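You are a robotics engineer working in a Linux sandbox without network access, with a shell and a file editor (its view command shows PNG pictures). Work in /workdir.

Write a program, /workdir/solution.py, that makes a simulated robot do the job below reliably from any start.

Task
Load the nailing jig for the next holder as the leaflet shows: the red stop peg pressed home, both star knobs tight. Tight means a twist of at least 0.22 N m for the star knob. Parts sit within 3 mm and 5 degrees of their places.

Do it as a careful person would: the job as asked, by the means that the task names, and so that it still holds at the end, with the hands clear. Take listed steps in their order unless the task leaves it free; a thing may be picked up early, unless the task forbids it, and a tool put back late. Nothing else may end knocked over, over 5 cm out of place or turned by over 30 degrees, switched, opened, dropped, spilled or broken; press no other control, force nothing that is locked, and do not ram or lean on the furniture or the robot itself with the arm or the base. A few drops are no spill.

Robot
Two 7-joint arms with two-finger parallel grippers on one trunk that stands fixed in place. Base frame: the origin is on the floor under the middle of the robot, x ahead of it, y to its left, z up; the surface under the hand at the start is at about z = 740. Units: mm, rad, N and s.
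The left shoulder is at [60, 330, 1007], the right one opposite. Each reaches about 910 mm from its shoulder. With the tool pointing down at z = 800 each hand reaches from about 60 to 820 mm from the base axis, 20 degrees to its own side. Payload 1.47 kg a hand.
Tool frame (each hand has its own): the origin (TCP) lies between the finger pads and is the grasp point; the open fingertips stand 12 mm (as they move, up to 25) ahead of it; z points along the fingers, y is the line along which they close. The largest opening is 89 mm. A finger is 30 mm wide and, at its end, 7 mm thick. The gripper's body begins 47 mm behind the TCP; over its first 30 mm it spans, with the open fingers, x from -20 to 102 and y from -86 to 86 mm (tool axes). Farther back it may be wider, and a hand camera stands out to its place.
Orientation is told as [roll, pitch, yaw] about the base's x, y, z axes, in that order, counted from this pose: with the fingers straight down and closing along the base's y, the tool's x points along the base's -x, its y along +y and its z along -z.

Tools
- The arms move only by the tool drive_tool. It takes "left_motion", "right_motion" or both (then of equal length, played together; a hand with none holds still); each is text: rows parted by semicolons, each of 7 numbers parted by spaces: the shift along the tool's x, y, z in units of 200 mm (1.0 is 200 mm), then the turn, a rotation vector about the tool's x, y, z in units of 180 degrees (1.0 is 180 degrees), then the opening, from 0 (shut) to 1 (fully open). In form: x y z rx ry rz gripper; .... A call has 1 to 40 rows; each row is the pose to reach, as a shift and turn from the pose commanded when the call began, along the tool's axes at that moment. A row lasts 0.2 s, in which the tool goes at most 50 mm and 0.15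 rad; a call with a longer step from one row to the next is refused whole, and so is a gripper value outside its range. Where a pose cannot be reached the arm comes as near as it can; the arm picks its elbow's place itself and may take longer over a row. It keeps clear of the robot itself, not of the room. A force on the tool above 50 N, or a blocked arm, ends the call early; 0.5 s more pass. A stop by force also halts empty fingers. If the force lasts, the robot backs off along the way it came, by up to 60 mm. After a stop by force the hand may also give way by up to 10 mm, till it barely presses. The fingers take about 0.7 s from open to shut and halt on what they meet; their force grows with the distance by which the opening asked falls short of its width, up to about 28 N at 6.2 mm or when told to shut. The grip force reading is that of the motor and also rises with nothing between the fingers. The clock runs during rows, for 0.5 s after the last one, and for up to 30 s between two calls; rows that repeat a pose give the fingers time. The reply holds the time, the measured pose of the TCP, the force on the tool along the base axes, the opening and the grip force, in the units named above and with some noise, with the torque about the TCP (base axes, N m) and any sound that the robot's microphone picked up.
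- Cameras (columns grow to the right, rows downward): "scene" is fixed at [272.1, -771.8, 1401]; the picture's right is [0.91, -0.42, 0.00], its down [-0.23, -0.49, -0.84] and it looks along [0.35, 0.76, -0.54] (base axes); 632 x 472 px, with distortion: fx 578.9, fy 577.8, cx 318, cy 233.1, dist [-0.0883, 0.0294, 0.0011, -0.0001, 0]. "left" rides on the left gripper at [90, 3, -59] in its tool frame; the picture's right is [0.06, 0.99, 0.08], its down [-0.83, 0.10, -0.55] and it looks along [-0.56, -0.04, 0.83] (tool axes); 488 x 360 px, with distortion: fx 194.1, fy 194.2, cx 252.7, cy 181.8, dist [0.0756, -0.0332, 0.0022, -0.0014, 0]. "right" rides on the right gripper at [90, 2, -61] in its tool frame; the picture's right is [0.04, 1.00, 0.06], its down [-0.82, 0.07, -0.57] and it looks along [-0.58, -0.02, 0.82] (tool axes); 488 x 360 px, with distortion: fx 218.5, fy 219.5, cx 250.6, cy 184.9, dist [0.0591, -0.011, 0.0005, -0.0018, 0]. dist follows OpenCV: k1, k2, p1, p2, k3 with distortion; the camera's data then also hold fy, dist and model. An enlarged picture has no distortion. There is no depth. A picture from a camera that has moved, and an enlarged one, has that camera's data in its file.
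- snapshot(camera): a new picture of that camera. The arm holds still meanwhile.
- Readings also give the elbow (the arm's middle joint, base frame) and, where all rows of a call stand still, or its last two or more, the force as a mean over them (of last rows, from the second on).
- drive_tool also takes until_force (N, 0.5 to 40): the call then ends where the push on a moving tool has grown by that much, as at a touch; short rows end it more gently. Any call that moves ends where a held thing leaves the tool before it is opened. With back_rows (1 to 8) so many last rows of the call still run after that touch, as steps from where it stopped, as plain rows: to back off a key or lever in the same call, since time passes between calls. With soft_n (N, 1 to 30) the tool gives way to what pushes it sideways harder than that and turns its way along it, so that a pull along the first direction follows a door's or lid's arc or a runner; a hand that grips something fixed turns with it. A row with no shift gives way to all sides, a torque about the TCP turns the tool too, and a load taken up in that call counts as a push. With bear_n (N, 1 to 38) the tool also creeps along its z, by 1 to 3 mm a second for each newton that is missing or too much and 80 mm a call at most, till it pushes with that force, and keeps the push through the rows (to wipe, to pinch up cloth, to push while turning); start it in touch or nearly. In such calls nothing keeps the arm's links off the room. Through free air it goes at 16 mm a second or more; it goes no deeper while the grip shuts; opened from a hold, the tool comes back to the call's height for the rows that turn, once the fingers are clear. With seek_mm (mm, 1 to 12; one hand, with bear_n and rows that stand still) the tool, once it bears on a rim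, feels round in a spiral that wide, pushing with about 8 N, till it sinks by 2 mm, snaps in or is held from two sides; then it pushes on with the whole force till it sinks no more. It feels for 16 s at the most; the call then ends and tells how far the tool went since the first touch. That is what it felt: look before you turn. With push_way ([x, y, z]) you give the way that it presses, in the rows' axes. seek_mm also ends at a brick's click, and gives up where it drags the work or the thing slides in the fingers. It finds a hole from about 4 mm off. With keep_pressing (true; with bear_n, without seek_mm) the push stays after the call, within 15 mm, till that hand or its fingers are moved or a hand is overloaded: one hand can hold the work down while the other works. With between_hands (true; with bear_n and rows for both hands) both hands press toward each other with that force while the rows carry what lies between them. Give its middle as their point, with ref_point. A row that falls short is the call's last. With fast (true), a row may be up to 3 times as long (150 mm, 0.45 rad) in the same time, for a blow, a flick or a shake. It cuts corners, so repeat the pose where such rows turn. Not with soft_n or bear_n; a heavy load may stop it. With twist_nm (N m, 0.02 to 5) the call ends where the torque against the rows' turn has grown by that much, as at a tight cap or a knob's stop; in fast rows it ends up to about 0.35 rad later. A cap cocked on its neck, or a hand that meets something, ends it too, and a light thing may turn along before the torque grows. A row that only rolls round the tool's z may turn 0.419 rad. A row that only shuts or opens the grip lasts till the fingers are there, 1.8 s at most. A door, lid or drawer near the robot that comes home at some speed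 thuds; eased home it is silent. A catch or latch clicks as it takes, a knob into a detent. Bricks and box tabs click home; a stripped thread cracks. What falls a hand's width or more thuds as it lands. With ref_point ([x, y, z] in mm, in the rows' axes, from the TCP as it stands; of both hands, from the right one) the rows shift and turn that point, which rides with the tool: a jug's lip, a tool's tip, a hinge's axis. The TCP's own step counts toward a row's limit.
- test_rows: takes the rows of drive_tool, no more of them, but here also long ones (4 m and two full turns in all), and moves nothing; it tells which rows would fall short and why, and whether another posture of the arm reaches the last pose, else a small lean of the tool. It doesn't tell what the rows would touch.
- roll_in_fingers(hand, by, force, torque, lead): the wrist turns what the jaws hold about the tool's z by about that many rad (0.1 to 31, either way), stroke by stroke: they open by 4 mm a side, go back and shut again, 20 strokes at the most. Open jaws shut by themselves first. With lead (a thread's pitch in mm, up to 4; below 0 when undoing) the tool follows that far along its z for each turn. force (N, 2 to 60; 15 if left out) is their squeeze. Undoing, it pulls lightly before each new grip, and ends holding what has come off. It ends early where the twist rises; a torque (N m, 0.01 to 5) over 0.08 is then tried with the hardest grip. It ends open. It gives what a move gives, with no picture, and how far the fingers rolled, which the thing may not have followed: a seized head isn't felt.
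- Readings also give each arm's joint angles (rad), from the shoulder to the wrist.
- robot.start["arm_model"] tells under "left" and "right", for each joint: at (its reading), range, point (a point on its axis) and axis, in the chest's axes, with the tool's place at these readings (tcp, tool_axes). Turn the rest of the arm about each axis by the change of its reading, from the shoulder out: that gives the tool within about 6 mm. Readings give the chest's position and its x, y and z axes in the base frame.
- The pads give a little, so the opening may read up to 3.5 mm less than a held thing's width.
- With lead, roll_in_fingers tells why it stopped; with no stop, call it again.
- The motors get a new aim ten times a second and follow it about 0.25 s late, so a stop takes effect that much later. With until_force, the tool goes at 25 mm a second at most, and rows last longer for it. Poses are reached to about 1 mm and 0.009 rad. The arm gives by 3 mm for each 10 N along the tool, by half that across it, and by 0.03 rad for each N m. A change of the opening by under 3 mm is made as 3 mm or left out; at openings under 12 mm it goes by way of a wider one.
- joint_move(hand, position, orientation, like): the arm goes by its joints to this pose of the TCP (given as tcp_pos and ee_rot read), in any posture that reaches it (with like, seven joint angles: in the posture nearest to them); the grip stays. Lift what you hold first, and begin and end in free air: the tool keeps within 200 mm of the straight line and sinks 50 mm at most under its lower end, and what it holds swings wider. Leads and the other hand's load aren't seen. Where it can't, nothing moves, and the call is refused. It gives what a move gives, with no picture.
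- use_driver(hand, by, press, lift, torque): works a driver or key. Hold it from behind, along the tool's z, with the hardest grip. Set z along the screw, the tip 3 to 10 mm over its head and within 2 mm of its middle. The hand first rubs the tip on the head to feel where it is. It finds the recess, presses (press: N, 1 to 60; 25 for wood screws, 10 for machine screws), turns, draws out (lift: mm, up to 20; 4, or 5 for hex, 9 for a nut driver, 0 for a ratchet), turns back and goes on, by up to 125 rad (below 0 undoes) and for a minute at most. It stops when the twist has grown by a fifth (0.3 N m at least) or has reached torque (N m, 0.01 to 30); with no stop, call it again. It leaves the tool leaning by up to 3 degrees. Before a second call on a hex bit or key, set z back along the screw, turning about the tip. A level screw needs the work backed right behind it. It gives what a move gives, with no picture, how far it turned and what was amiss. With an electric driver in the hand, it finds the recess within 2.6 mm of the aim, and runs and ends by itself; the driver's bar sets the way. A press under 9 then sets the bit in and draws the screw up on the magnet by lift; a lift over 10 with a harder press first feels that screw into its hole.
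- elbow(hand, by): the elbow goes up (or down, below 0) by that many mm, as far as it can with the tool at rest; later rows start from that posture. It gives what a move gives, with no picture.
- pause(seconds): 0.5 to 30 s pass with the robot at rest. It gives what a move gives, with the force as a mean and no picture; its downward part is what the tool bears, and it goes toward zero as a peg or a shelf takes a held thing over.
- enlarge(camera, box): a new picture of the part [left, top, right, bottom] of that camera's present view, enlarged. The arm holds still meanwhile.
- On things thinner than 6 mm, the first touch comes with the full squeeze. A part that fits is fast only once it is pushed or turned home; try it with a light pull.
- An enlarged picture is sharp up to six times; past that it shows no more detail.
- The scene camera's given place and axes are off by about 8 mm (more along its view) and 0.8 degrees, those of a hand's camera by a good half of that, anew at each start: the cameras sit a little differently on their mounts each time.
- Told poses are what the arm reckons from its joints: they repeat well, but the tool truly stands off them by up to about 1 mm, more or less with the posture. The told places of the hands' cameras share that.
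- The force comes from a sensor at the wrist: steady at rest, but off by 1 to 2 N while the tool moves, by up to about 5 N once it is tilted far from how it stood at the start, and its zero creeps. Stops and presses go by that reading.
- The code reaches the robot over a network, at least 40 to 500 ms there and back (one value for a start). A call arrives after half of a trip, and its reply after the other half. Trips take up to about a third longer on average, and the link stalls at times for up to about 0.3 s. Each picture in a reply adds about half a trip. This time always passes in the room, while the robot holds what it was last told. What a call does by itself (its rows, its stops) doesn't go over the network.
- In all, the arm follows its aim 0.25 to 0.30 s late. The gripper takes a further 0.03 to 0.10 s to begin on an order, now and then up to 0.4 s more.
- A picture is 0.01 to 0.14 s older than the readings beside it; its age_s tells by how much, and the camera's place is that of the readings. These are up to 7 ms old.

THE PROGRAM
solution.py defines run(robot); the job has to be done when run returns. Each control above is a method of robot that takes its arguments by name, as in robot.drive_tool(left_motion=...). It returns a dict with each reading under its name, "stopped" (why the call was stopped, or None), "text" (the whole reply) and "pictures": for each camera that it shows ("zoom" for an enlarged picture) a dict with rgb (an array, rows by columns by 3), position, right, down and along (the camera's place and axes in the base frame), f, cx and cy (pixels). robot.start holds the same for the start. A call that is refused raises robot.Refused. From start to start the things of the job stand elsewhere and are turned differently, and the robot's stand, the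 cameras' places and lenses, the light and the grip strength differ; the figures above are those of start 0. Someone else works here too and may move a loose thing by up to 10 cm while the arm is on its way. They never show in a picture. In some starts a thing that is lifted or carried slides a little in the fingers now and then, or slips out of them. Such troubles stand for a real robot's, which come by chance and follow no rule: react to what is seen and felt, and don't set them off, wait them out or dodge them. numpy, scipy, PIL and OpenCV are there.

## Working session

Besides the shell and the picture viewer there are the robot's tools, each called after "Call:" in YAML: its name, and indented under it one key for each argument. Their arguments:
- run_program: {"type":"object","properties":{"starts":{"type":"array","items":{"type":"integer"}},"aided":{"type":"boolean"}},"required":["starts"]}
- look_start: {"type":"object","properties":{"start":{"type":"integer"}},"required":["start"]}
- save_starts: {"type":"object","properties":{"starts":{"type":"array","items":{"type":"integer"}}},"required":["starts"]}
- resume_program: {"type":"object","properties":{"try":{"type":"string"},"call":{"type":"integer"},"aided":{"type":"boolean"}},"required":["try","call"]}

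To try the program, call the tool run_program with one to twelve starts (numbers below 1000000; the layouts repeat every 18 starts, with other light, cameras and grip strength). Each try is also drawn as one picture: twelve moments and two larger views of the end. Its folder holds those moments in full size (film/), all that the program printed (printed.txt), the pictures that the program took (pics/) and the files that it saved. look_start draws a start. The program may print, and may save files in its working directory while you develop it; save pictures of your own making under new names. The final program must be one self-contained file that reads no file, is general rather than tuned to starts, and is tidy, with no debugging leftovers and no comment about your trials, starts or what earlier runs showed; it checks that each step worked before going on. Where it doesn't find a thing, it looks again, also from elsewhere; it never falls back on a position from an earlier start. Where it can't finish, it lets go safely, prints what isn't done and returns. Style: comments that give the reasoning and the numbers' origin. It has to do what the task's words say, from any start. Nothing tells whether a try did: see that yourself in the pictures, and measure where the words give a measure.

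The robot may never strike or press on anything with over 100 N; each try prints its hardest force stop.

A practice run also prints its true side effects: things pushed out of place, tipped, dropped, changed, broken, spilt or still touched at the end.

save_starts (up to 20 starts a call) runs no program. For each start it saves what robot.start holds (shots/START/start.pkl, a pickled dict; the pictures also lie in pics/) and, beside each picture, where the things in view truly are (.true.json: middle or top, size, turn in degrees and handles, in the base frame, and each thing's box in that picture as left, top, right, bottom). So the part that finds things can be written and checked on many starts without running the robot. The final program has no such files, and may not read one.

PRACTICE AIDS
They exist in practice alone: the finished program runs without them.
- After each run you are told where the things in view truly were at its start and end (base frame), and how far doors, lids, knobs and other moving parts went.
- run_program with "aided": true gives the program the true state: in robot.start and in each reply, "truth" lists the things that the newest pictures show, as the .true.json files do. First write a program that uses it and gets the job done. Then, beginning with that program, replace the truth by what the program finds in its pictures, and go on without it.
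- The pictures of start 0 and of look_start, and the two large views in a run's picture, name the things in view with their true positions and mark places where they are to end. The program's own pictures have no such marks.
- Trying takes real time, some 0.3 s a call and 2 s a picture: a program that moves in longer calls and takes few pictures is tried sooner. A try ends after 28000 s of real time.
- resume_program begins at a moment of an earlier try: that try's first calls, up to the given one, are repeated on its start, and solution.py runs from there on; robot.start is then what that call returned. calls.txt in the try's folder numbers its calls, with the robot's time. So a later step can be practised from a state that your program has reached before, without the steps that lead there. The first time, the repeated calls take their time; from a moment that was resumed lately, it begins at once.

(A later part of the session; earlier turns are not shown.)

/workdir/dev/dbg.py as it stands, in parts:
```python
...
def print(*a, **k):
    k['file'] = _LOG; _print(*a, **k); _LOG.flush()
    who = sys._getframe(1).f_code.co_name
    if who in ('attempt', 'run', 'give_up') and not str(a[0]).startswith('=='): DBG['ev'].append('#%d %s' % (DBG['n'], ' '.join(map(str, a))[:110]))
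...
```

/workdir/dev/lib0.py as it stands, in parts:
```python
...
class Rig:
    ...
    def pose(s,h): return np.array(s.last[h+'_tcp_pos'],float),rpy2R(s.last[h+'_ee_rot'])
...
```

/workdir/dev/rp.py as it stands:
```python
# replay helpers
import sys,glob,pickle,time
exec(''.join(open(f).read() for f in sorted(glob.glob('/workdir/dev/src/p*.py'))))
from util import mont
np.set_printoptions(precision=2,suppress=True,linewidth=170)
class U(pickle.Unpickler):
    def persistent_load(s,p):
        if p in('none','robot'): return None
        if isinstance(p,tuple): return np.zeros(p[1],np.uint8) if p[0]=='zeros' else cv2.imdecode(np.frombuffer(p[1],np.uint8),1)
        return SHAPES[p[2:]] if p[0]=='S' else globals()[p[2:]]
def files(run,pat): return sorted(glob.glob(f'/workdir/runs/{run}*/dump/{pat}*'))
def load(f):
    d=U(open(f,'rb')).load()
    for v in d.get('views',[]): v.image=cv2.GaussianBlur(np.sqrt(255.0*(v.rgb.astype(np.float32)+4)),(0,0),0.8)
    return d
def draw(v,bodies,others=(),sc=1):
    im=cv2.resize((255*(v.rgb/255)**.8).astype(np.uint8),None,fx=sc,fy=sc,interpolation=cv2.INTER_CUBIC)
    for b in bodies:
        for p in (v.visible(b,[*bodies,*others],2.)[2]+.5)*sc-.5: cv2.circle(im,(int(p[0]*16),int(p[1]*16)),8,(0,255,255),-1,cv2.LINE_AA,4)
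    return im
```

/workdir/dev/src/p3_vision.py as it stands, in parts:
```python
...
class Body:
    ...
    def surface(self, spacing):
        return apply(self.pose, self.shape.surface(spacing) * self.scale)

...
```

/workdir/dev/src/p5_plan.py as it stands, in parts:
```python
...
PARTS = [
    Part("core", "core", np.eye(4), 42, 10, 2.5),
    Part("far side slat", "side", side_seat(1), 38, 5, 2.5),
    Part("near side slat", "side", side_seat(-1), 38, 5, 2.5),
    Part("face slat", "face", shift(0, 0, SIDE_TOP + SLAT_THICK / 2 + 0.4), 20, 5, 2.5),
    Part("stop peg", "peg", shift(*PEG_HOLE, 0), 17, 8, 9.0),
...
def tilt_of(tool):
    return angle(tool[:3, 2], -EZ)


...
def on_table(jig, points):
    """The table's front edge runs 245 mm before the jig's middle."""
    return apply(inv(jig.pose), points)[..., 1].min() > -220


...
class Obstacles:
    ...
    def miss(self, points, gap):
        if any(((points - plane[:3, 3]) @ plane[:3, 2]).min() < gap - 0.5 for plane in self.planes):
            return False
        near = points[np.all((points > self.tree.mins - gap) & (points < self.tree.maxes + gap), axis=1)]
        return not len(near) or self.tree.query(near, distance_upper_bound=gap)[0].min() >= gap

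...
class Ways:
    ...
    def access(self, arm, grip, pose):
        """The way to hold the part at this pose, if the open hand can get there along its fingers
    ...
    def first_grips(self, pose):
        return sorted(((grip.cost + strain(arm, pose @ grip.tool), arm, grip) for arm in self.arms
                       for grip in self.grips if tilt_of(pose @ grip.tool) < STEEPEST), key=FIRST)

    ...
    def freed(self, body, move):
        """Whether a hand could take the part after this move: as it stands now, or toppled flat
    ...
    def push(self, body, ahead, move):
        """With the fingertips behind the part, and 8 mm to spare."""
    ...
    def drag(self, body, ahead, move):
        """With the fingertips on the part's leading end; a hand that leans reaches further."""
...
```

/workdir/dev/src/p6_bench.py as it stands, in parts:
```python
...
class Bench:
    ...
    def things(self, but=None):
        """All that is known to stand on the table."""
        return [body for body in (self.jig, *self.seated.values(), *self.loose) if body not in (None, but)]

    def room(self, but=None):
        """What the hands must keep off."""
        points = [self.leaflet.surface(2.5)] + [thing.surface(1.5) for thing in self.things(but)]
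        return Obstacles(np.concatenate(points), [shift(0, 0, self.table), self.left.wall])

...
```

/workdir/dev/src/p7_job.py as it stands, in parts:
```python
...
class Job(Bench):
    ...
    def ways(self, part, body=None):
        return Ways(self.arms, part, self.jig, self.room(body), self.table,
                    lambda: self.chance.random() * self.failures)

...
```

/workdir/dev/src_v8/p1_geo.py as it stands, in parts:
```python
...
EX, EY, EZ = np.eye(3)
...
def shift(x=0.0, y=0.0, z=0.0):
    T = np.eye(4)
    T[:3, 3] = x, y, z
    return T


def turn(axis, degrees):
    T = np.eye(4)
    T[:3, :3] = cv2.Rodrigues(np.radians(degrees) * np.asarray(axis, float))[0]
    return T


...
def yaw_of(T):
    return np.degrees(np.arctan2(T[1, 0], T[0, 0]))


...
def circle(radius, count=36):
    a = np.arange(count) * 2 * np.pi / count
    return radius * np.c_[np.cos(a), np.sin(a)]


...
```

```bash
cd /workdir/dev && cat src/p4_arm*; cat dbg.py
```

```text
# --------------------------------------------------------------------------
# The arms
# --------------------------------------------------------------------------
DOWN = np.diag([-1.0, 1.0, -1.0, 1.0])     # the tool at roll = pitch = yaw = 0
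WIDEST = 88.8                              # what the opening reads when fully open
WRIST = 88.0                               # how far the forearm bulges beside the wrist's joints
OVER_ALL = 135.0                           # the studs, the tallest things, end 115 mm over the table


class Trouble(Exception):
    """A step did not work out; the job then looks at how things are and tries again."""


def pointing_down(x, y, z, yaw):
    return shift(x, y, z) @ turn(EZ, yaw) @ DOWN


def camera_pose(picture):
    axes = Rotation.from_matrix(np.c_[picture["right"], picture["down"], picture["along"]])
    return frame(*axes.as_matrix().T, picture["position"])


class Arm:
    """One arm, its gripper and its camera; readings is shared and always the newest."""

    def __init__(self, robot, readings, side):
        self.robot, self.readings, self.side = robot, readings, side
        self.sign = 1 if side == "left" else -1
        self.model = readings["arm_model"][side]
        self.chest = frame(*np.array(readings["chest axes"]), readings["chest position"])
        self.shoulder = apply(self.chest, self.model["point"][0])
        self.asked = WIDEST
        self.load = self.grip = None       # the body in the fingers, and how it was taken
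        self.fix = np.eye(4)               # the true camera in the frame of the told one
        self.wall = shift(0, 450) @ turn(EX, 90)       # z points into the room; measured with the jig
        self.lens = self.call("snapshot", camera=side)["pictures"][side]
        self.mount = inv(self.tool) @ camera_pose(self.lens)
        self.camera = camera_shape(*self.mount[:3, 3])
        self.aim = self.tool               # the pose last commanded, as far as it is known

    def call(self, name, **arguments):
        reply = getattr(self.robot, name)(**arguments)
        self.readings.update(reply)
        if self.load and name != "pause" and (self.opening < 3 or "left the tool" in reply["text"]):
            raise Trouble("it has slipped out of the fingers")
        return reply

    def read(self, name):
        return np.array(self.readings[self.side + "_" + name], float)

    @property
    def tool(self):
        rotation = Rotation.from_euler("xyz", self.read("ee_rot")).as_matrix()
        return frame(*rotation.T, self.read("tcp_pos")) @ DOWN

    @property
    def opening(self):
        return float(self.read("opening"))

    def true_grip(self):
        """The grip as the load now sits in it, rather than as it was meant."""
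        return self.grip._replace(tool=inv(self.load.pose))

    def outline(self, opening):
        """Points on the fingers, and on the rest of the hand, in the tool frame."""
        opening = round(2 * opening) / 2
        return (finger_shape(opening).surface(2.5),
                np.r_[hand_shape(opening).surface(6.0), self.camera.surface(6.0)])

    def bulk(self):
        """Points on the hand as it is now, and on its load."""
        return np.concatenate(self.outline(self.opening) + ((self.load.surface(4.0),) if self.load else ()))

    def chain(self, joints):
        """The tool's pose and a point and the direction of each joint's axis."""
        T, points, axes = self.chest, [], []
        for q, at, point, axis in zip(joints, *(self.model[k] for k in ("at", "point", "axis"))):
            point, axis = np.array(point), unit(np.array(axis))
            points.append(apply(T, point))
            axes.append(T[:3, :3] @ axis)
            T = T @ shift(*point) @ turn(axis, np.degrees(q - at)) @ shift(*-point)
        return T @ frame(*self.model["tool_axes"], self.model["tcp"]), np.array(points), np.array(axes)

    def posture(self, goal):
        """The plain posture at this pose, or None: joint 3 at zero, so that the elbow stays over
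        the line from shoulder to wrist. Left to itself the elbow drifts out toward the wall."""
        hub = apply(goal, [0.0, 0.0, -250.0]) - self.shoulder
        if np.linalg.norm(hub) > 800:
            return None
        bearing = np.arctan2(hub[1], hub[0])
        # Start from the tool pointing down, and lean it over to the goal in a few steps.
        lean = np.cross(-EZ, goal[:3, 2])
        lean = unit(lean) * np.radians(angle(-EZ, goal[:3, 2]))
        upright = step_of(np.r_[0, 0, 0, -lean]) @ goal
        roll = wrap(self.sign * (yaw_of(upright @ DOWN) - np.degrees(bearing)) - 180.0)
        joints = np.array([-self.sign * bearing, 0.3, 0.0, 1.5, 0.0, 1.3, np.radians(roll)])
        for share in np.minimum(np.arange(40) / 12.0, 1.0):
            aim = step_of(np.r_[0, 0, 0, lean * share]) @ upright
            aim[:3, 3] = self.shoulder + hub + 250.0 * aim[:3, 2]
            tool, points, axes = self.chain(joints)
            error = np.r_[(aim - tool)[:3, 3] / 300.0, six_of(aim @ inv(tool))[3:]]
            if share == 1.0 and np.linalg.norm(error) < 1e-3:
                joints[6] = np.radians(wrap(np.degrees(joints[6])))
                low, high = np.array(self.model["range"]).T
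                clear = apply(inv(self.wall), points[4:])[:, 2].min() > WRIST
                return joints if clear and np.all((joints > low + 0.1) & (joints < high - 0.1)) else None
            J = np.r_[np.cross(axes, tool[:3, 3] - points).T / 300.0, axes.T]
            J[:, 2] = 0.0
            step = J.T @ np.linalg.solve(J @ J.T + 1e-4 * np.eye(6), error)
            joints += step * min(1.0, 0.3 / np.abs(step).max())
        return None

    def drawn_in(self, tool, most):
        """The pose, drawn toward the shoulder by up to most mm if it is out of reach; or None."""
        inward = unit((self.shoulder - tool[:3, 3]) * (1, 1, 0))
        poses = (shift(*inward * distance) @ tool for distance in range(0, most + 1, 4))
        return next((pose for pose in poses if self.posture(pose) is not None), None)

    def drive(self, poses, **stops):
        """Rows count from the commanded pose, which is not told. It is reckoned along, and drawn
        a little toward the measured pose, which strays from it by some 0.5 mm at each move."""
        back, grip = inv(self.aim), np.clip(self.asked / WIDEST, 0.0, 1.0)
        steps = [six_of(back @ pose) / np.repeat([200.0, np.pi], 3) for pose in poses]
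        rows = ";".join(" ".join("%.5f" % v for v in (*step, grip)) for step in steps)
        reply = self.call("drive_tool", **{self.side + "_motion": rows}, **stops)
        lost = reply["stopped"] or differ(poses[-1], self.tool, 2.5, 1.5)
        self.aim = self.tool if lost else poses[-1] @ step_of(0.25 * six_of(inv(poses[-1]) @ self.tool))
        return reply

    def go(self, goal, speed=30.0, **stops):
        """Go straight, at most speed mm a row, gently at both ends; False if the arm was stopped."""
        six = six_of(inv(self.aim) @ goal)
        # The sine profile's longest step is pi / 2 of the mean; a row may turn by 0.15 rad.
        count = np.pi / 2 * max(np.linalg.norm(six[:3]) / speed, np.linalg.norm(six[3:]) / 0.12)
        count = int(np.clip(np.ceil(count), 1, 40))
        shares = 0.5 - 0.5 * np.cos(np.arange(1, count + 1) * np.pi / count)
        return not self.drive([self.aim @ step_of(six * share) for share in shares], **stops)["stopped"]

    def feel(self, goal, force, speed=1.5):
        """Creep straight on; True at a touch. The arm stops 0.25 s late, which at 1.5 mm a row
        is 2 mm or 6 N more."""
        six = six_of(inv(self.aim) @ goal)
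        count = int(np.clip(np.ceil(np.linalg.norm(six[:3]) / speed), 1, 40))
        path = [self.aim @ step_of(six * k / count) for k in range(1, count + 1)]
        return bool(self.drive(path, until_force=force)["stopped"])

    def swing(self, goal, splits=3):
        """Go by the joints, through free air, into the plain posture at the goal."""
        joints = self.posture(goal)
        if joints is None:
            raise Trouble("a pose is out of the %s arm's reach" % self.side)
        angles = Rotation.from_matrix((goal @ DOWN)[:3, :3]).as_euler("xyz")
        try:
            reply = self.call("joint_move", hand=self.side, position=goal[:3, 3].tolist(),
                              orientation=angles.tolist(), like=joints.tolist())
        except self.robot.Refused as refusal:
            if not splits:
                raise Trouble("the %s arm was refused: %s" % (self.side, refusal))
            # A long way may be refused where its halves are not.
            self.swing(self.chain((self.read("joint angles") + joints) / 2)[0], splits - 1)
            return self.swing(goal, splits - 1)
        self.aim = self.tool if reply["stopped"] else goal
        if reply["stopped"]:
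            raise Trouble("the %s arm was stopped: %s" % (self.side, reply["stopped"]))

    def rest_force(self):
        """The force as a mean over rows that stand still."""
        self.drive([self.aim] * 3)
        return self.read("ft_force")

    def open_to(self, opening):
        self.asked = min(opening, WIDEST)
        self.drive([self.aim] * 2)

    def boxes(self, points, margin, count):
        """Up to count boxes of the picture that show these points and margin mm around them."""
        lens, size = self.lens, np.array(self.lens["rgb"].shape[1::-1])
        q = apply(inv(self.tool @ self.mount @ self.fix), points).reshape(-1, 3)
        depth = np.maximum(q[:, 2:], 20.0)
        at, rim = np.array([lens["cx"], lens["cy"]]) + lens["f"] * q[:, :2] / depth, lens["f"] * margin / depth
        low, high = np.clip(at - rim, 0, size), np.clip(at + rim, 0, size)

        def share(group):
            return (high[group].max(0) - low[group].min(0)) / size
        groups = [np.arange(len(at))]
        # Halve the largest box again and again; a picture is sharp up to six times.
        while len(groups) < count and share(groups[-1]).max() > 0.2:
            group = groups.pop()
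            along = at[group, share(group).argmax()]
            first = along <= (along.min() + along.max()) / 2
            groups = sorted(groups + [g for g in (group[first], group[~first]) if len(g)],
                            key=lambda g: share(g).max())
            if first.all():
                break
        for group in groups:
            half = size / 2 * np.clip(share(group).max(), 1 / 6, 1.0)
            middle = np.clip((low[group].min(0) + high[group].max(0)) / 2, half, size - half)
            yield [int(round(v)) for v in (*(middle - half), *(middle + half))]


# ================= development only =================
import pickle, time, os, sys, traceback, json
from PIL import Image
np.set_printoptions(precision=2, suppress=True, linewidth=200)
DBG = dict(n=0, k=0, rgbs=[], truth=None, last=None, ev=[])
_print = print
_LOG = open('log.txt', 'w')
def print(*a, **k):
    k['file'] = _LOG; _print(*a, **k); _LOG.flush()
    who = sys._getframe(1).f_code.co_name
    if who in ('attempt', 'run', 'give_up') and not str(a[0]).startswith('=='): DBG['ev'].append('#%d %s' % (DBG['n'], ' '.join(map(str, a))[:110]))
_call = Arm.call
def _dcall(self, name, **kw):
    DBG['n'] += 1
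    try: r = _call(self, name, **kw)
    except Exception as e:
        if isinstance(e, Trouble): DBG['ev'].append('#%d SLIP at %s' % (DBG['n'], self.tool[:3, 3].round()))
        print('   #%d RAISED' % DBG['n'], name, kw.get('position'), self.tool[:3, 3], e); raise
    if r.get('truth'): DBG['truth'] = r['truth']
    if name not in ('enlarge', 'snapshot'):
        ex = [l for l in r['text'].split('\n') if not l.startswith(('left_', 'right_', 'chest', 'time', 'left joints', 'right joints', 'truth'))]
        f = sys._getframe(1); who = []
        while f and len(who) < 4:
            who.append(f.f_code.co_name); f = f.f_back
        T = self.tool
        if 'left the tool' in r['text']: DBG['ev'].append('#%d SLIP at %s' % (DBG['n'], T[:3, 3].round()))
        print('   #%d t%.0f %s %s' % (DBG['n'], r['time'], self.side[0], '<'.join(who)), T[:3, 3].round(1), 'yaw %.1f tilt %.1f' % (yaw_of(T @ DOWN), tilt_of(T)), 'F', self.read('ft_force'), 'M', self.read('moment'), 'op', self.opening, 'gf', float(self.read('gripper_force')),
              {k: v for k, v in kw.items() if not k.endswith('motion') and k not in ('hand', 'position', 'orientation', 'like')} or '', ' | '.join(ex).replace('the force on the tool changed by as much as was asked; the commanded pose now lies on the row\'s line, as far along as the tool got', 'TOUCH'))
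    return r
Arm.call = _dcall
def _kind(b):
    return next((k for k, s in SHAPES.items() if s is b.shape), 'fingers')
def _draw(views, bodies, others, tag):
    ims = []
    for v in views[:4]:
        im = np.ascontiguousarray((255 * (v.rgb / 255) ** .8).astype(np.uint8))
        for b in bodies:
            for p in v.visible(b, [*bodies, *others], 2.5)[2]:
                cv2.circle(im, (int(p[0] * 16), int(p[1] * 16)), 7, (0, 255, 255), -1, cv2.LINE_AA, 4)
        ims.append(im[::-1, ::-1])
    DBG['k'] += 1
    os.makedirs('ov', exist_ok=True)
    name = 'ov/%03d_%s.jpg' % (DBG['n'], tag)
    Image.fromarray(np.concatenate(ims, 1)).save(name, quality=88)
    return name
def _world(b):
    return (b.arm.tool @ b.pose) if b.arm else b.pose
_choose = choose
def choose(views, body, poses, uncertain, others=(), *a, **k):
    p0 = body.pose
    who = sys._getframe(1).f_code.co_name
    if who == 'gauge':
        who = DBG['who']
        if body.kind == 'jig':
            s = _choose(views, body, poses, uncertain, others, *a, **k)
            print('  fit #%d gauge jig %.2f' % (DBG['n'], s), 'at', body.pose[:3, 3].round(1), 'yaw %.2f' % yaw_of(body.pose))
            return s
    if who not in ('find_resting', 'find_racked', 'calibrate', 'scour', 'find_block') and CFG.get('dump', 1):
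        os.makedirs('dump', exist_ok=True); DBG['rgbs'] = [id(v.rgb) for v in views]
        _P(open('dump/%03d_%s_%s.pkl' % (DBG['n'], who, _kind(body)), 'wb')).dump(dict(views=views, body=body, poses=poses, uncertain=uncertain, others=list(others), a=a, k=k))
    s = _choose(views, body, poses, uncertain, others, *a, **k)
    if who not in ('find_resting', '<listcomp>') and not (who in ('find_racked', 'scour') and s < .3):
        d = six_of(inv(p0) @ body.pose); W = _world(body)
        print('  see #%d %s %s %.2f' % (DBG['n'], who, _kind(body), s), 'at', W[:3, 3].round(1), 'yaw %.1f' % yaw_of(W), 'moved', d[:3], np.degrees(d[3:]), _draw(views, [body], others, '%s_%s_%d' % (who, _kind(body), DBG['k'])))
        DBG.setdefault('log', []).append((DBG['n'], who, _kind(body), s))
    return s
_fit = fit
def fit(views, free, others=(), *a, **k):
    p0 = {b: b.pose for b in free}
    r = _fit(views, free, others, *a, **k)
    who = sys._getframe(1).f_code.co_name
    if who not in ('choose', 'gauge'):
        for b in free:
            d = six_of(inv(p0[b]) @ b.pose); W = _world(b)
            print('  fit #%d %s %s %.2f' % (DBG['n'], who, _kind(b), support(views[:3], b, [*free, *others])), 'at', W[:3, 3].round(1), 'yaw %.2f s %.4f' % (yaw_of(W), b.scale), 'moved', d[:3], np.degrees(d[3:]))
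        if who != 'gauge': _draw(views, list(free), others, '%s_fit' % who)
    return r

class _P(pickle.Pickler):
    def persistent_id(self, o):
        if isinstance(o, Shape):
            for k, s in SHAPES.items():
                if s is o: return 'S:' + k
        if o is DBG['robot']: return 'robot'
        if isinstance(o, type) and o.__name__ in ('Job', 'Arm', 'Body', 'Shape', 'Part', 'View', 'Bench', 'Grip', 'Way'): return 'C:' + o.__name__
        if isinstance(o, np.ndarray) and o.ndim == 3 and o.shape[0] >= 360 and o.shape[2] == 3:
            if o.dtype != np.uint8: return 'none'
            return ('png', cv2.imencode('.jpg', o, [cv2.IMWRITE_JPEG_QUALITY, 99, cv2.IMWRITE_JPEG_SAMPLING_FACTOR, cv2.IMWRITE_JPEG_SAMPLING_FACTOR_444])[1].tobytes()) if id(o) in DBG['rgbs'] else ('zeros', o.shape)
class _U(pickle.Unpickler):
    def persistent_load(self, p):
        if p == 'none': return None
        if isinstance(p, tuple): return np.zeros(p[1], np.uint8) if p[0] == 'zeros' else cv2.imdecode(np.frombuffer(p[1], np.uint8), 1)
        return DBG['robot'] if p == 'robot' else SHAPES[p[2:]] if p[0] == 'S' else globals()[p[2:]]
_attempt = Job.attempt
class _Stop(Exception): pass
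_NAMES = ['find the jig', 'seat the core', 'seat the far side slat', 'seat the near side slat', 'seat the face slat', 'seat the stop peg', 'press the stop peg home', 'seat the nail guide', 'seat the left knob', 'tighten the left knob', 'seat the right knob', 'tighten the right knob', 'try the left knob again', 'try the right knob again']
def _dattempt(self, name, step):
    if name in _NAMES:
        k = _NAMES.index(name)
        print('== step', k, name, 'call #%d' % DBG['n'], 'cpu %.0f' % time.process_time())
        DBG['rgbs'] = []
        try: _P(open('ck%d_%d.pkl' % (k, DBG['n']), 'wb')).dump((k, DBG['n'], self))
        except Exception as e: print('no checkpoint', e)
        if k >= CFG.get('until', 99): raise _Stop
        DBG['step'] = k
    return _attempt(self, name, step)
Job.attempt = _dattempt
_gauge = Job.gauge
def _dgauge(self, arm, body, *a):
    DBG['who'] = sys._getframe(1).f_code.co_name
    s = _gauge(self, arm, body, *a); d = six_of(inv(self.anchor) @ self.jig.pose)
    print('  GAUGE #%d %s %s %s %.2f jig' % (DBG['n'], DBG['who'], _kind(body), arm.side[0], s), d[:3], np.degrees(d[3:]), 'body', _world(body)[:3, 3].round(1))
    return s
Job.gauge = _dgauge
_examine = Job.examine
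def _dexamine(self, arm, part):
    r = _examine(self, arm, part)
    print('  EXAMINE #%d' % DBG['n'], part.name, r and (r[0], '%.1f' % r[1]))
    DBG.setdefault('ex', []).append('%s %.2f/' % (part.name[:6], DBG['log'][-1][3]) + ('%.1f/%.1f' % (np.linalg.norm(r[0]), r[1]) if r else 'NONE'))
    return r
Job.examine = _dexamine
def _logway(name):
    f = getattr(Ways, name)
    def g(self, *a):
        t = time.process_time(); r = f(self, *a); w = r if name == 'placing' else r[1]
        if sys._getframe(1).f_code.co_name in ('fetch', 'load', 'clear_jig') or name in ('straight', 'roundabout'):
            print('  WAY', name, w and (w.arm.side, 'cost %.1f' % w.grip.cost, 'w %.1f op %.1f' % (w.grip.width, w.opening), 'tips', apply(w.grip.tool, [0, 0, tip_ahead(w.grip.width)]).round(1), 'tilt %.0f yaw %.0f' % (tilt_of(w.pose @ w.grip.tool), yaw_of(w.pose @ w.grip.tool @ DOWN))), 'cpu %.1f' % (time.process_time() - t))
        return r
    setattr(Ways, name, g)
for _n in ('straight', 'roundabout', 'placing', 'passing'): _logway(_n)
_relief = relief
def relief(views, heights):
    os.makedirs('dump', exist_ok=True); DBG['rgbs'] = [id(v.rgb) for v in views]
    L = sys._getframe(1).f_locals
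    _P(open('dump/%03d_relief_%s.pkl' % (DBG['n'], L['kind']), 'wb')).dump(dict(views=views, heights=heights, job=L['self'], kind=L['kind']))
    return _relief(views, heights)
exec(CFG.get('extra', ''))
def run(robot):
    DBG['robot'] = robot
    if CFG.get('resume'):
        first, DBG['n'], job = _U(open(CFG['resume'], 'rb')).load()
        job.left.readings.update(robot.start); job.__dict__.setdefault('anchor', job.jig and job.jig.pose)
    else:
        job = Job(robot)
    DBG['job'] = job
    try: (globals().get('_instead') or Job.run)(job)
    except _Stop: pass
    except Exception:
        DBG['ev'].append('CRASH ' + traceback.format_exc()[-200:]); print('==', traceback.format_exc())
    try: _P(open('ckE_%d.pkl' % DBG['n'], 'wb')).dump((99, DBG['n'], job))
    except Exception as e: print('no checkpoint', e)
    _print('steps', 14 - len(list(job.steps())), 'calls', DBG['n'], 'cpu %.0f' % time.process_time(), '|', ' | '.join(DBG['ev']))
    print('== SUMMARY steps', 14 - len(list(job.steps())), ' | '.join(DBG['ev']), '||', '; '.join(DBG.get('ex', [])))
```

View /workdir/runs/039_start81/film.png

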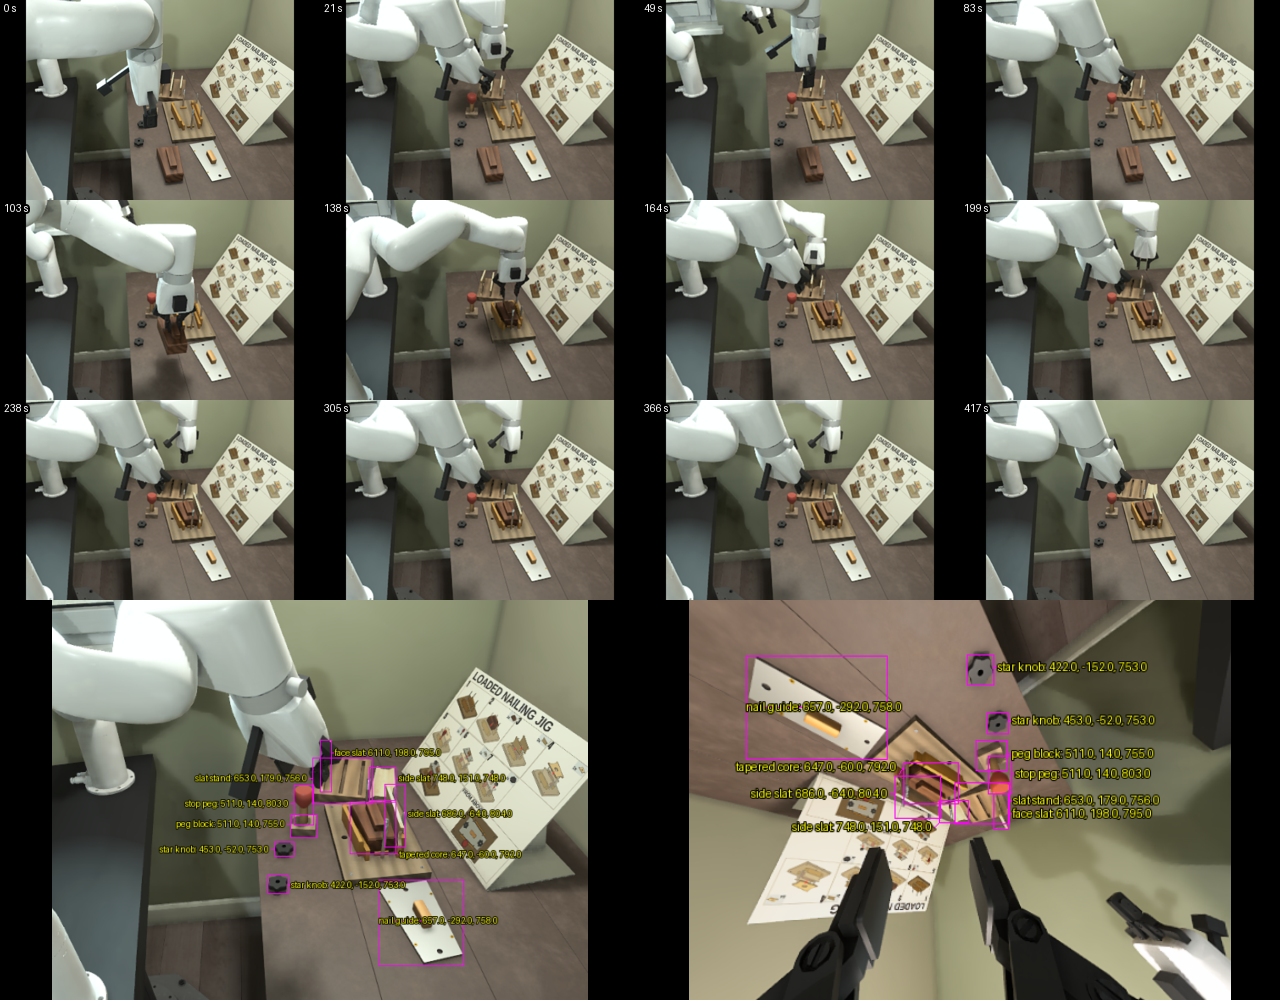

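```bash
cd /workdir/dev && ls /workdir/runs/039_start81/ov | tail -20; cat > t.py <<'E'
from rp import *
job=U(open('/workdir/runs/039_start81/ck3_189.pkl','rb')).load()[2]
b=job.missed['side']; print(b.pose, yaw_of(b.pose)); print(job.leaflet.pose); print([(t.kind,t.pose[:3,3]) for t in job.things()])
job.loose.append(b)
w=job.ways(PARTS[2],b)
import matplotlib
E
python t.py 2>&1 | tail -20; cat src/p2_shapes.py
```

```text
126_sight_side_40.jpg
129_sight_side_41.jpg
147_scour_side_42.jpg
148_is_there_side_43.jpg
159_scour_side_44.jpg
161_is_there_side_45.jpg
167_examine_side_46.jpg
171_examine_core_47.jpg
185_scour_side_48.jpg
187_is_there_side_49.jpg
200_scour_side_50.jpg
202_is_there_side_51.jpg
215_scour_side_52.jpg
217_is_there_side_53.jpg
230_scour_side_54.jpg
232_is_there_side_55.jpg
245_scour_side_56.jpg
247_is_there_side_57.jpg
260_scour_side_58.jpg
262_is_there_side_59.jpg
[[  0.4    0.92  -0.02 752.32]
 [  0.92  -0.4   -0.   150.04]
 [ -0.01  -0.02  -1.   748.9 ]
 [  0.     0.     0.     1.  ]] 66.37446158487232
[[ -0.03   0.91   0.42 814.18]
 [ -1.    -0.02  -0.01 -33.9 ]
 [  0.    -0.42   0.91 747.33]
 [  0.     0.     0.     1.  ]]
[('jig', array([647.79, -60.56, 762.22])), ('core', array([647.52, -59.86, 762.34])), ('side', array([686.82, -64.61, 808.79])), ('guide', array([ 657.6 , -292.11,  743.3 ])), ('knob', array([453.72, -52.08, 744.89])), ('knob', array([ 422.76, -151.04,  743.49])), ('rack', array([654.14, 179.84, 742.84])), ('face', array([611.16, 198.01, 792.96])), ('peg', array([512.1 ,  13.73, 765.48])), ('block', array([512.21,  13.45, 742.75]))]
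Traceback (most recent call last):
  File "/workdir/dev/t.py", line 6, in <module>
    import matplotlib
ModuleNotFoundError: No module named 'matplotlib'


# --------------------------------------------------------------------------
# The things. Sizes are measured from enlarged pictures; all things share one scale, which is
# found anew on the jig. Tapered parts have x toward the narrow end, and z up.
# --------------------------------------------------------------------------
UPRIGHT = frame(EX, EZ, -EY, [0, 0, 0])    # stands an outline up in the x-z plane
ACROSS = frame(EY, EZ, EX, [0, 0, 0])      # stands it up in the y-z plane
TAPER = 4.72                               # of the jig, core, face slat and guide, each side
PLATE_THICK = 18.3
STUD_X, STUD_TOP = 72.6, 96.2
PEG_HOLE = (0.0, -62.8)
SLAT_THICK = 7.55
SIDE_TOP = 73.35                           # the side slats' level edge, over the plate
SIDE_TAPER, SIDE_HALF, FACE_HALF = 3.6, 27.99, 41.89
CORE_BODY, CORE_TOP, CORE_HANDLE = 40.3, 59.0, 21.6
GUIDE_THICK, GUIDE_TOP, GUIDE_HANDLE = 6.0, 28.0, 18.0
KNOB_TOP, HUB_HIGH, HUB_WIDE = 17.1, 6.0, 17.2
PEG_TOP, PEG_HEAD, PEG_TIP = 84.1, 39.4, 13.0     # from its shoulder, which rests on the hole's rim
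BLOCK_TOP = 21.8
SLOT_PITCH, SLOT_FLOOR = 45.47, 8.0


def side_frame(side):
    """Along the core's flank, on the far (+1) or the near (-1) side of the jig."""
    return shift(0, side * 33.75, 0) @ turn(EZ, -side * TAPER)


def jig_shape():
    """Origin: the middle of the plate's top; y runs toward the two pins."""
    shape = Shape().prism(oblong(125.87, 85.81), -PLATE_THICK, 0)
    for x, y in oblong(111.05, 70.71):
        shape.mark(circle(3.09), shift(x, y, 0.3))
    shape.mark(circle(6.09), shift(*PEG_HOLE, 0))
    ramp = [(-75.73, 0), (78.23, 0), (78.23, 27.21), (-75.73, 7.82)]
    stop = [(-89.15, 0), (-75.67, 0), (-75.67, 17.94), (-78.02, 23.15), (-89.15, 23.15)]
    fence = np.array([(8.62, 0), (18.56, 0), (18.56, 38.34), (10.82, 38.34), (8.62, 34.2)])
    core_stop = np.array([(61.14, 0), (66.72, 0), (66.72, 9.07), (63.0, 9.07), (61.14, 5.87)])
    for s in (-1, 1):
        shape.prism(ramp, *sorted([0, -s * 8.75]), side_frame(s) @ UPRIGHT)
        shape.prism(stop, *sorted([s * 0.77, -s * 9.41]), side_frame(s) @ UPRIGHT)
        shape.prism((fence * (s, 1))[::s], -62.9, 62.16, side_frame(s) @ ACROSS)
        shape.prism((core_stop * (s, 1))[::s], -14.17, 14.17, UPRIGHT)
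        shape.lathe([(3.85, 0), (3.85, STUD_TOP - 1.9), (3.02, STUD_TOP)], shift(s * STUD_X))
    for along in (-46.58, 44.5):
        shape.lathe([(3.98, 35.3), (3.98, 83.7), (1.5, 89.0)],
                    side_frame(1) @ shift(along, 12.94), round_rings=(0, 1))
    return shape


def tapered(length, width, degrees=TAPER):
    rise = np.tan(np.radians(degrees)) * length
    return mirrored([(-length, -width - rise), (length, -width + rise)])


def add_handle(shape, length, width, low, high, radius):
    """A bar with rounded corners and top edges."""
    def ring(inset, z):
        arc = np.radians([0, 30, 60, 90])
        return level(np.concatenate([
            corner + (radius - inset) * np.c_[np.cos(arc + a), np.sin(arc + a)]
            for corner, a in zip(oblong(length - radius, width - radius),
                                 np.radians([180, 270, 0, 90]))]), z)
    rings = [ring(0, low)] + [ring(radius * i, high - radius * d) for i, d in
                              ((0, 1), (0.134, 0.5), (0.5, 0.134), (0.95, 0))]
    return shape.loft(rings, smooth=range(16), round_rings=(1, 2, 4))


def core_shape():
    rings = [level(tapered(60.52 - inset, 33.43 - inset), z)
             for inset, z in ((1.9, 0), (0, 3.5), (0, CORE_BODY - 4.1), (2.0, CORE_BODY))]
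    return add_handle(Shape().loft(rings), 40.42, CORE_HANDLE / 2, CORE_BODY, CORE_TOP, 2.4)


def guide_shape():
    shape = Shape().prism(tapered(86.75, 41.5), 0, GUIDE_THICK)
    for s in (-1, 1):
        shape.mark(circle(4.62), shift(s * STUD_X, 0, GUIDE_THICK))
        for t in (-1, 1):
            shape.mark(circle(2.93), shift(s * 50.43, t * (37.59 - s * 4.15), GUIDE_THICK + 0.2))
    return add_handle(shape, 24.0, GUIDE_HANDLE / 2, GUIDE_THICK, GUIDE_TOP, 3.0)


def slat_shape(length, width, degrees, ears, notch_x, notch_y):
    """A tapered board with a notch in each end; origin in its middle, z through its thickness."""
    (_, wide), (_, narrow) = tapered(length, width, degrees)[:2]
    outline = mirrored([(notch_x[0], -notch_y[0]), (-length, wide + ears[0]), (-length, wide),
                        (length, narrow), (length, narrow + ears[1]), (notch_x[1], -notch_y[1])])
    shape = Shape().prism(outline, -SLAT_THICK / 2, SLAT_THICK / 2)
    # Seen edge on, only the short edges tell where a slat ends: they count threefold.
    shape.edges += shape.edges[-len(outline):] * 2
    shape.smooth += [False] * len(outline) * 2
    return shape


def knob_shape():
    """Six lobes, one of them along x."""
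    def star(inset, z):
        radius = 17.28 + 1.83 * np.cos(np.arange(72) * np.pi / 6) - inset
        return level(radius[:, None] * circle(1.0, 72), z)
    rings = [star(0.88, HUB_HIGH), star(0, HUB_HIGH + 1.2), star(0, KNOB_TOP - 1.2), star(0.88, KNOB_TOP)]
    shape = Shape().loft(rings, smooth=True, round_rings=(1, 2))
    shape.lathe([(HUB_WIDE / 2, 0), (HUB_WIDE / 2, HUB_HIGH)])
    # Black on black, the hub hardly shows; the hole tells which side is up, and counts threefold.
    for end in (shift(0, 0, KNOB_TOP), turn(EX, 180)) * 3:
        shape.mark(circle(4.28), end)
    # Turned over, it may lie on the same spot, or with its star in the same place.
    sides = [np.eye(4)] + [shift(0, 0, z) @ turn(EX, 180) for z in (KNOB_TOP, KNOB_TOP + HUB_HIGH)]
    shape.rivals = [turn(EZ, yaw) @ side for side in sides for yaw in range(0, 60, 10)][1:]
    return shape


def peg_shape():
    profile = [(9.06, 0), (9.06, 42.7), (PEG_HEAD / 2, 58.75), (PEG_HEAD / 2, 80.9), (17.3, PEG_TOP)]
    return Shape().lathe(profile, round_rings=(2,)).lathe([(6.0, -PEG_TIP), (6.0, 0)])


def rack_shape():
    shape = Shape().prism(oblong(93.1, 65.69), 0, 23.6)
    for slot in (-1, 0, 1):
        shape.mark(oblong(83.04, 4.73), shift(0, slot * SLOT_PITCH, 23.6))
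    return shape


def tip_ahead(opening):
    """How far the fingertips stand ahead of the TCP: each swings on a 55 mm link."""
    return 12.0 + np.sqrt(55.0 ** 2 - (opening / 2 - 8.935) ** 2) - 42.04


@lru_cache(maxsize=200)
def finger_shape(opening):
    """Pad, plate and rib of both fingers, in the tool frame."""
    def blade(width, end, radius):
        arc = np.radians([0, 30, 60, 90])
        corner = np.c_[width - radius * (1 - np.cos(arc)), end - radius * (1 - np.sin(arc))]
        return np.r_[[(-width, -44), (width, -44)], corner, corner[::-1] * (-1, 1)]
    shape = Shape()
    for half_turn in (0, 180):
        place = turn(EZ, half_turn) @ shift(0, -opening / 2, tip_ahead(opening)) @ UPRIGHT
        for outline, inner, outer in ((blade(14.57, -1.09, 2.7), 0, 1.97),
                                      (blade(15.89, 0, 3.6), 1.97, 6.88),
                                      (blade(7.93, -8.4, 4.75), 6.88, 10.76)):
            shape.prism(outline, inner, outer, place, smooth=range(2, 10))
    return shape


@lru_cache(maxsize=200)
def hand_shape(opening):
    """Roughly the knuckles, the palm, the wrist and the box on its back."""
    root, half = tip_ahead(opening) - 38.0, opening / 2
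    shape = Shape()
    for half_turn in (0, 180):
        knuckle = [(half, root), (half + 16, root), (half + 38, root - 24), (62, -80), (0, -80)]
        shape.prism(knuckle[::-1], -18, 18, turn(EZ, half_turn) @ ACROSS)
    shape.prism(oblong(20, 36), -76, -47).prism(oblong(40, 56), -250, -76)
    return shape.prism(oblong(11, 24), -140, -85, shift(-50))


def camera_shape(x, y, z):
    """The hand's camera with its lens at this place, and the bracket that runs to the wrist."""
    outline = [(x + 14, z + 11), (x - 15, z - 6), (40, -150), (40, -190), (x + 38, z - 25)]
    return Shape().prism(outline, -18, 18, shift(0, y, 0) @ UPRIGHT)


SHAPES = {
    "jig": jig_shape(), "core": core_shape(), "guide": guide_shape(), "knob": knob_shape(),
    "peg": peg_shape(), "rack": rack_shape(),
    "leaflet": Shape().prism(oblong(260, 0.5), 0, 330),
    "block": Shape().prism(oblong(26.25, 26.25), 0, BLOCK_TOP),
    "side": slat_shape(76.69, SIDE_HALF, SIDE_TAPER, (3.5, 3.3), (-65.8, 65.8), (17.59, 10.29)),
    "face": slat_shape(79.65, FACE_HALF, TAPER, (5.5, 5.2), (-66.56, 65.91), (27.0, 16.2)),
}
KINDS = {shape: kind for kind, shape in SHAPES.items()}
```

```bash
cd /workdir/dev && cat > top.py <<'E'
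from rp import *
def top(job,extra=(),name='a.png'):
    im=np.full((900,1000,3),255,np.uint8)
    def px(p): return (int(500-p[1]),int(1150-p[0]))
    for t in [job.leaflet,*job.things()]:
        for p in t.surface(3.0):
            c=int(np.clip((p[2]-job.table)*2,0,255)); cv2.circle(im,px(p),1,(c,100,255-c),-1)
    for t in extra:
        for p in (t.surface(3.0) if isinstance(t,Body) else t): cv2.circle(im,px(p),1,(0,160,0),-1)
    for a in job.arms:
        for r in (690,): cv2.circle(im,px(a.shoulder),r,(150,150,150),1)
    cv2.imwrite(name,im[:,:,::-1])
E
cat > t.py <<'E'
from top import *
job=U(open('/workdir/runs/039_start81/ck3_189.pkl','rb')).load()[2]
b=job.missed['side']
top(job,[b])
job.loose.append(b)
w=job.ways(PARTS[2],b)
body=b;self=w
def far(move):
    return min(np.linalg.norm((body.pose[:3, 3] + move - arm.shoulder)[:2]) for arm in self.arms)
print(far(0))
points, moves = body.surface(3.0), []
points = 0.85 * points + 0.15 * points.mean(0) + 3 * EZ      # it may brush along things
for distance, (bearing, slant) in product((15, 30, 45, 62, 120, 180),[(90, 0), (270, 0), *product((0, 180), (0, -35, 35))]):
    ahead, way = (turn(EZ, yaw_of(body.pose) + bearing + more)[:3, 0] for more in (0, slant))
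    if ((way[0] > 0.5 or on_table(self.jig, body.pose[:3, 3] + distance * way)) and all(self.room.miss(points + step * way, 0.7) for step in np.linspace(distance, 5, 5))):
        m=distance*way
        print(distance,bearing,slant,m,'far %.0f'%far(m),'freed',w.freed(b,m),'push',bool(w.push(b,ahead,m)),'drag',bool(w.drag(b,ahead,m)))
E
python t.py 2>&1 | tail -40
```

```text
715.4451449803141
15 270 0 [13.74 -6.01  0.  ] far 730 freed False push False drag True
15 0 0 [ 6.01 13.74  0.  ] far 718 freed False push True drag True
15 0 -35 [12.81  7.81  0.  ] far 726 freed False push False drag True
15 180 0 [ -6.01 -13.74   0.  ] far 713 freed False push False drag True
15 180 35 [  2.96 -14.71   0.  ] far 722 freed False push False drag True
30 0 0 [12.02 27.49  0.  ] far 721 freed False push True drag True
30 180 35 [  5.92 -29.41   0.  ] far 729 freed False push False drag True
45 0 0 [18.03 41.23  0.  ] far 724 freed False push True drag True
62 0 0 [24.85 56.8   0.  ] far 728 freed False push False drag True
120 0 0 [ 48.09 109.94   0.  ] far 744 freed False push False drag True
180 0 0 [ 72.14 164.91   0.  ] far 765 freed False push False drag False
```

View /workdir/dev/a.png

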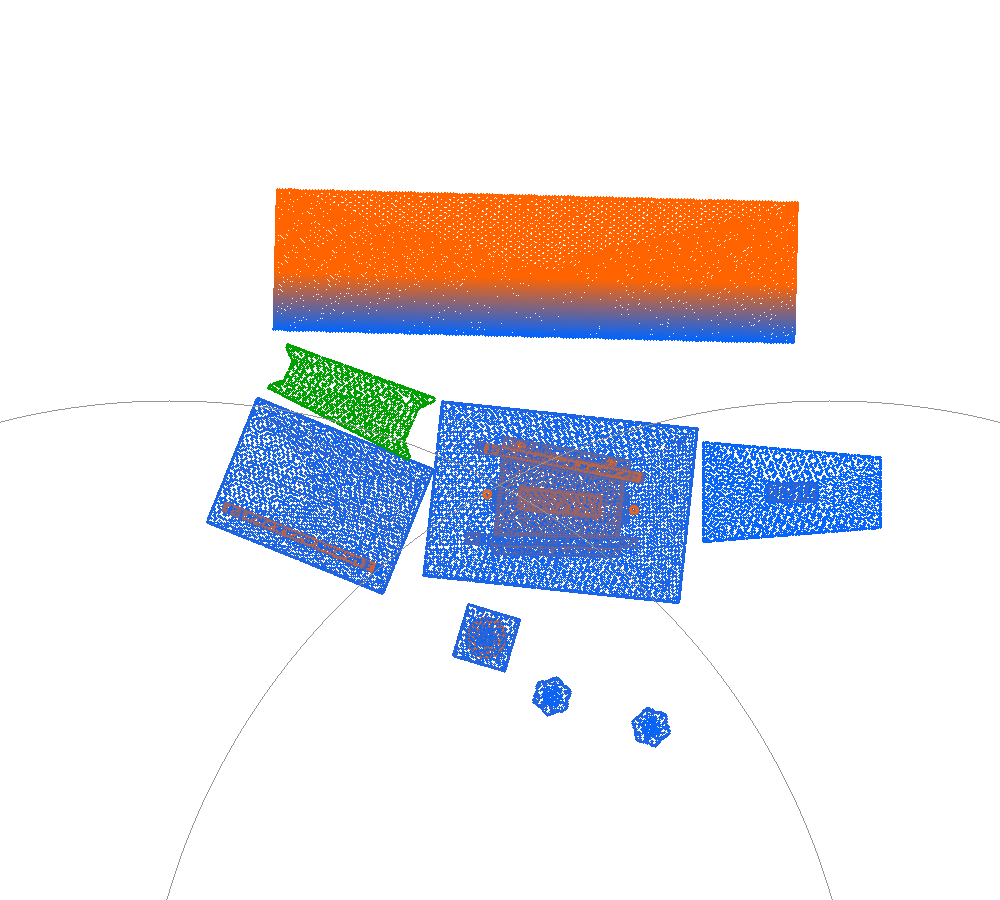

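View /workdir/runs/039_start81/ov/187_is_there_side_49.jpg

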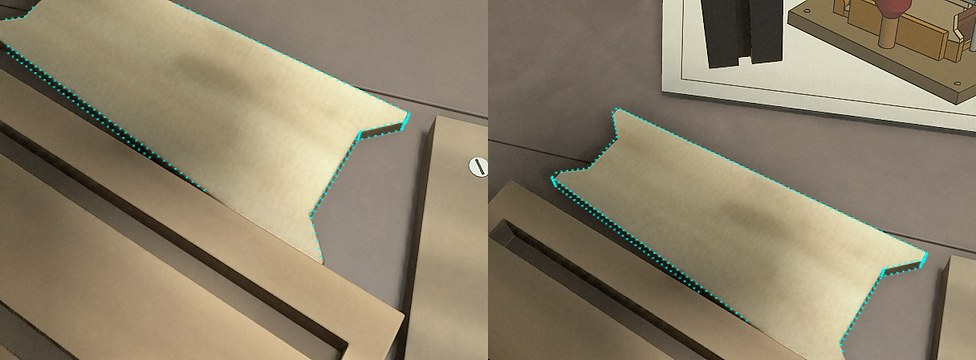

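```bash
cd /workdir/dev && cat > t.py <<'E'
from top import *
job=U(open('/workdir/runs/039_start81/ck3_189.pkl','rb')).load()[2]
b=job.missed['side']
job.loose.append(b)
w=job.ways(PARTS[2],b)
body=b;self=w
print(job.left.wall)
def far(move):
    return min(np.linalg.norm((body.pose[:3, 3] + move - arm.shoulder)[:2]) for arm in self.arms)
points = body.surface(3.0)
points = 0.85 * points + 0.15 * points.mean(0) + 3 * EZ
def tracks():
    axes = 15*turn(EZ, yaw_of(body.pose))[:3, :2]
    cells={(0,0):[np.zeros(3)]}; queue=[(0,0)]
    for x,y in queue:
        for dx,dy in sorted(product((0,1,-1),repeat=2),key=np.linalg.norm):
            cell=x+dx,y+dy; move=axes@cell
            if cell not in cells and far(move)<790 and on_table(self.jig,points+move) and self.room.miss(points+move,0.7):
                cells[cell]=cells[x,y]+[move]; queue.append(cell); yield cell,cells[cell]
n=0
for cell,tr in islice(tracks(),150):
    t=time.time(); pose=shift(*tr[-1])@b.pose
    fg=w.first_grips(pose)
    k=next((i for i,(_,arm,g) in enumerate(fg) if w.access(arm,g,pose)),None)
    print(cell,len(tr),pose[:2,3],'far %.0f'%far(tr[-1]),k,len(fg),k is not None and (fg[k][1].side,round(tilt_of(pose@fg[k][2].tool))),'%.1f s'%(time.time()-t))
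E
python t.py 2>&1 | tail -160
```

```text
[[  0.     0.99  -0.11 700.3 ]
 [  0.    -0.11  -0.99 426.35]
 [ -1.     0.    -0.   761.36]
 [  0.     0.     0.     1.  ]]
(0, -1) 2 [766.06 144.03] far 730 None 972 False 1.8 s
(1, 0) 2 [758.33 163.78] far 718 None 972 False 0.2 s
(-1, 0) 2 [746.31 136.3 ] far 713 None 972 False 0.3 s
(1, -1) 2 [772.07 157.77] far 733 None 972 False 1.0 s
(-1, -1) 2 [760.05 130.29] far 728 None 972 False 2.4 s
(-1, -2) 3 [773.79 124.28] far 743 None 972 False 0.6 s
(2, 0) 3 [764.34 177.53] far 721 None 972 False 0.2 s
(3, 0) 4 [770.35 191.27] far 724 None 972 False 0.3 s
(4, 0) 5 [776.36 205.01] far 727 None 972 False 0.3 s
(5, 0) 6 [782.37 218.75] far 731 None 972 False 0.5 s
(6, 0) 7 [788.38 232.5 ] far 735 None 972 False 0.6 s
(7, 0) 8 [794.4  246.24] far 739 None 972 False 0.7 s
(8, 0) 9 [800.41 259.98] far 744 None 972 False 1.0 s
(9, 0) 10 [806.42 273.73] far 749 None 972 False 1.1 s
(10, 0) 11 [812.43 287.47] far 754 None 972 False 0.9 s
(11, 0) 12 [818.44 301.21] far 759 None 972 False 0.6 s
(11, 1) 12 [804.7  307.22] far 745 None 972 False 0.6 s
(11, -1) 12 [832.18 295.2 ] far 773 None 972 False 0.6 s
(12, 0) 13 [824.45 314.95] far 765 None 972 False 0.6 s
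(12, 1) 13 [810.71 320.97] far 751 None 972 False 0.6 s
(12, -1) 13 [838.2  308.94] far 779 None 972 False 0.5 s
(11, 2) 13 [790.96 313.23] far 731 77 972 ('left', 9) 0.2 s
(12, 2) 13 [796.97 326.98] far 737 343 972 ('left', 9) 0.4 s
(11, -2) 13 [845.93 289.19] far 787 None 972 False 0.5 s
(13, 0) 14 [830.46 328.7 ] far 771 None 972 False 0.5 s
(13, 1) 14 [816.72 334.71] far 757 None 972 False 0.4 s
(13, -1) 14 [844.21 322.69] far 784 None 972 False 0.4 s
(13, 2) 14 [802.98 340.72] far 743 338 972 ('left', 9) 0.3 s
(11, 3) 14 [777.21 319.25] far 717 66 972 ('left', 1) 0.1 s
(12, 3) 14 [783.22 332.99] far 723 74 972 ('left', 9) 0.1 s
(13, 3) 14 [789.24 346.73] far 730 74 972 ('left', 9) 0.1 s
(11, 4) 15 [763.47 325.26] far 704 66 972 ('left', 1) 0.1 s
(12, 4) 15 [769.48 339.  ] far 710 74 972 ('left', 9) 0.1 s
(11, 5) 16 [749.73 331.27] far 690 74 972 ('left', 9) 0.1 s
(12, 5) 16 [755.74 345.01] far 696 74 972 ('left', 9) 0.1 s
(11, 6) 17 [735.98 337.28] far 676 74 972 ('left', 9) 0.1 s
(12, 6) 17 [742.   351.02] far 682 74 972 ('left', 9) 0.1 s
(11, 7) 18 [722.24 343.29] far 662 74 972 ('left', 9) 0.1 s
(11, 8) 19 [708.5 349.3] far 649 74 972 ('left', 9) 0.1 s
(11, 9) 20 [694.76 355.31] far 635 308 972 ('left', 9) 0.1 s
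(10, 10) 21 [675.   347.58] far 615 None 972 False 0.2 s
(10, 11) 22 [661.26 353.59] far 602 None 972 False 0.2 s
(10, 12) 23 [647.52 359.6 ] far 588 80 972 ('left', 9) 0.1 s
```

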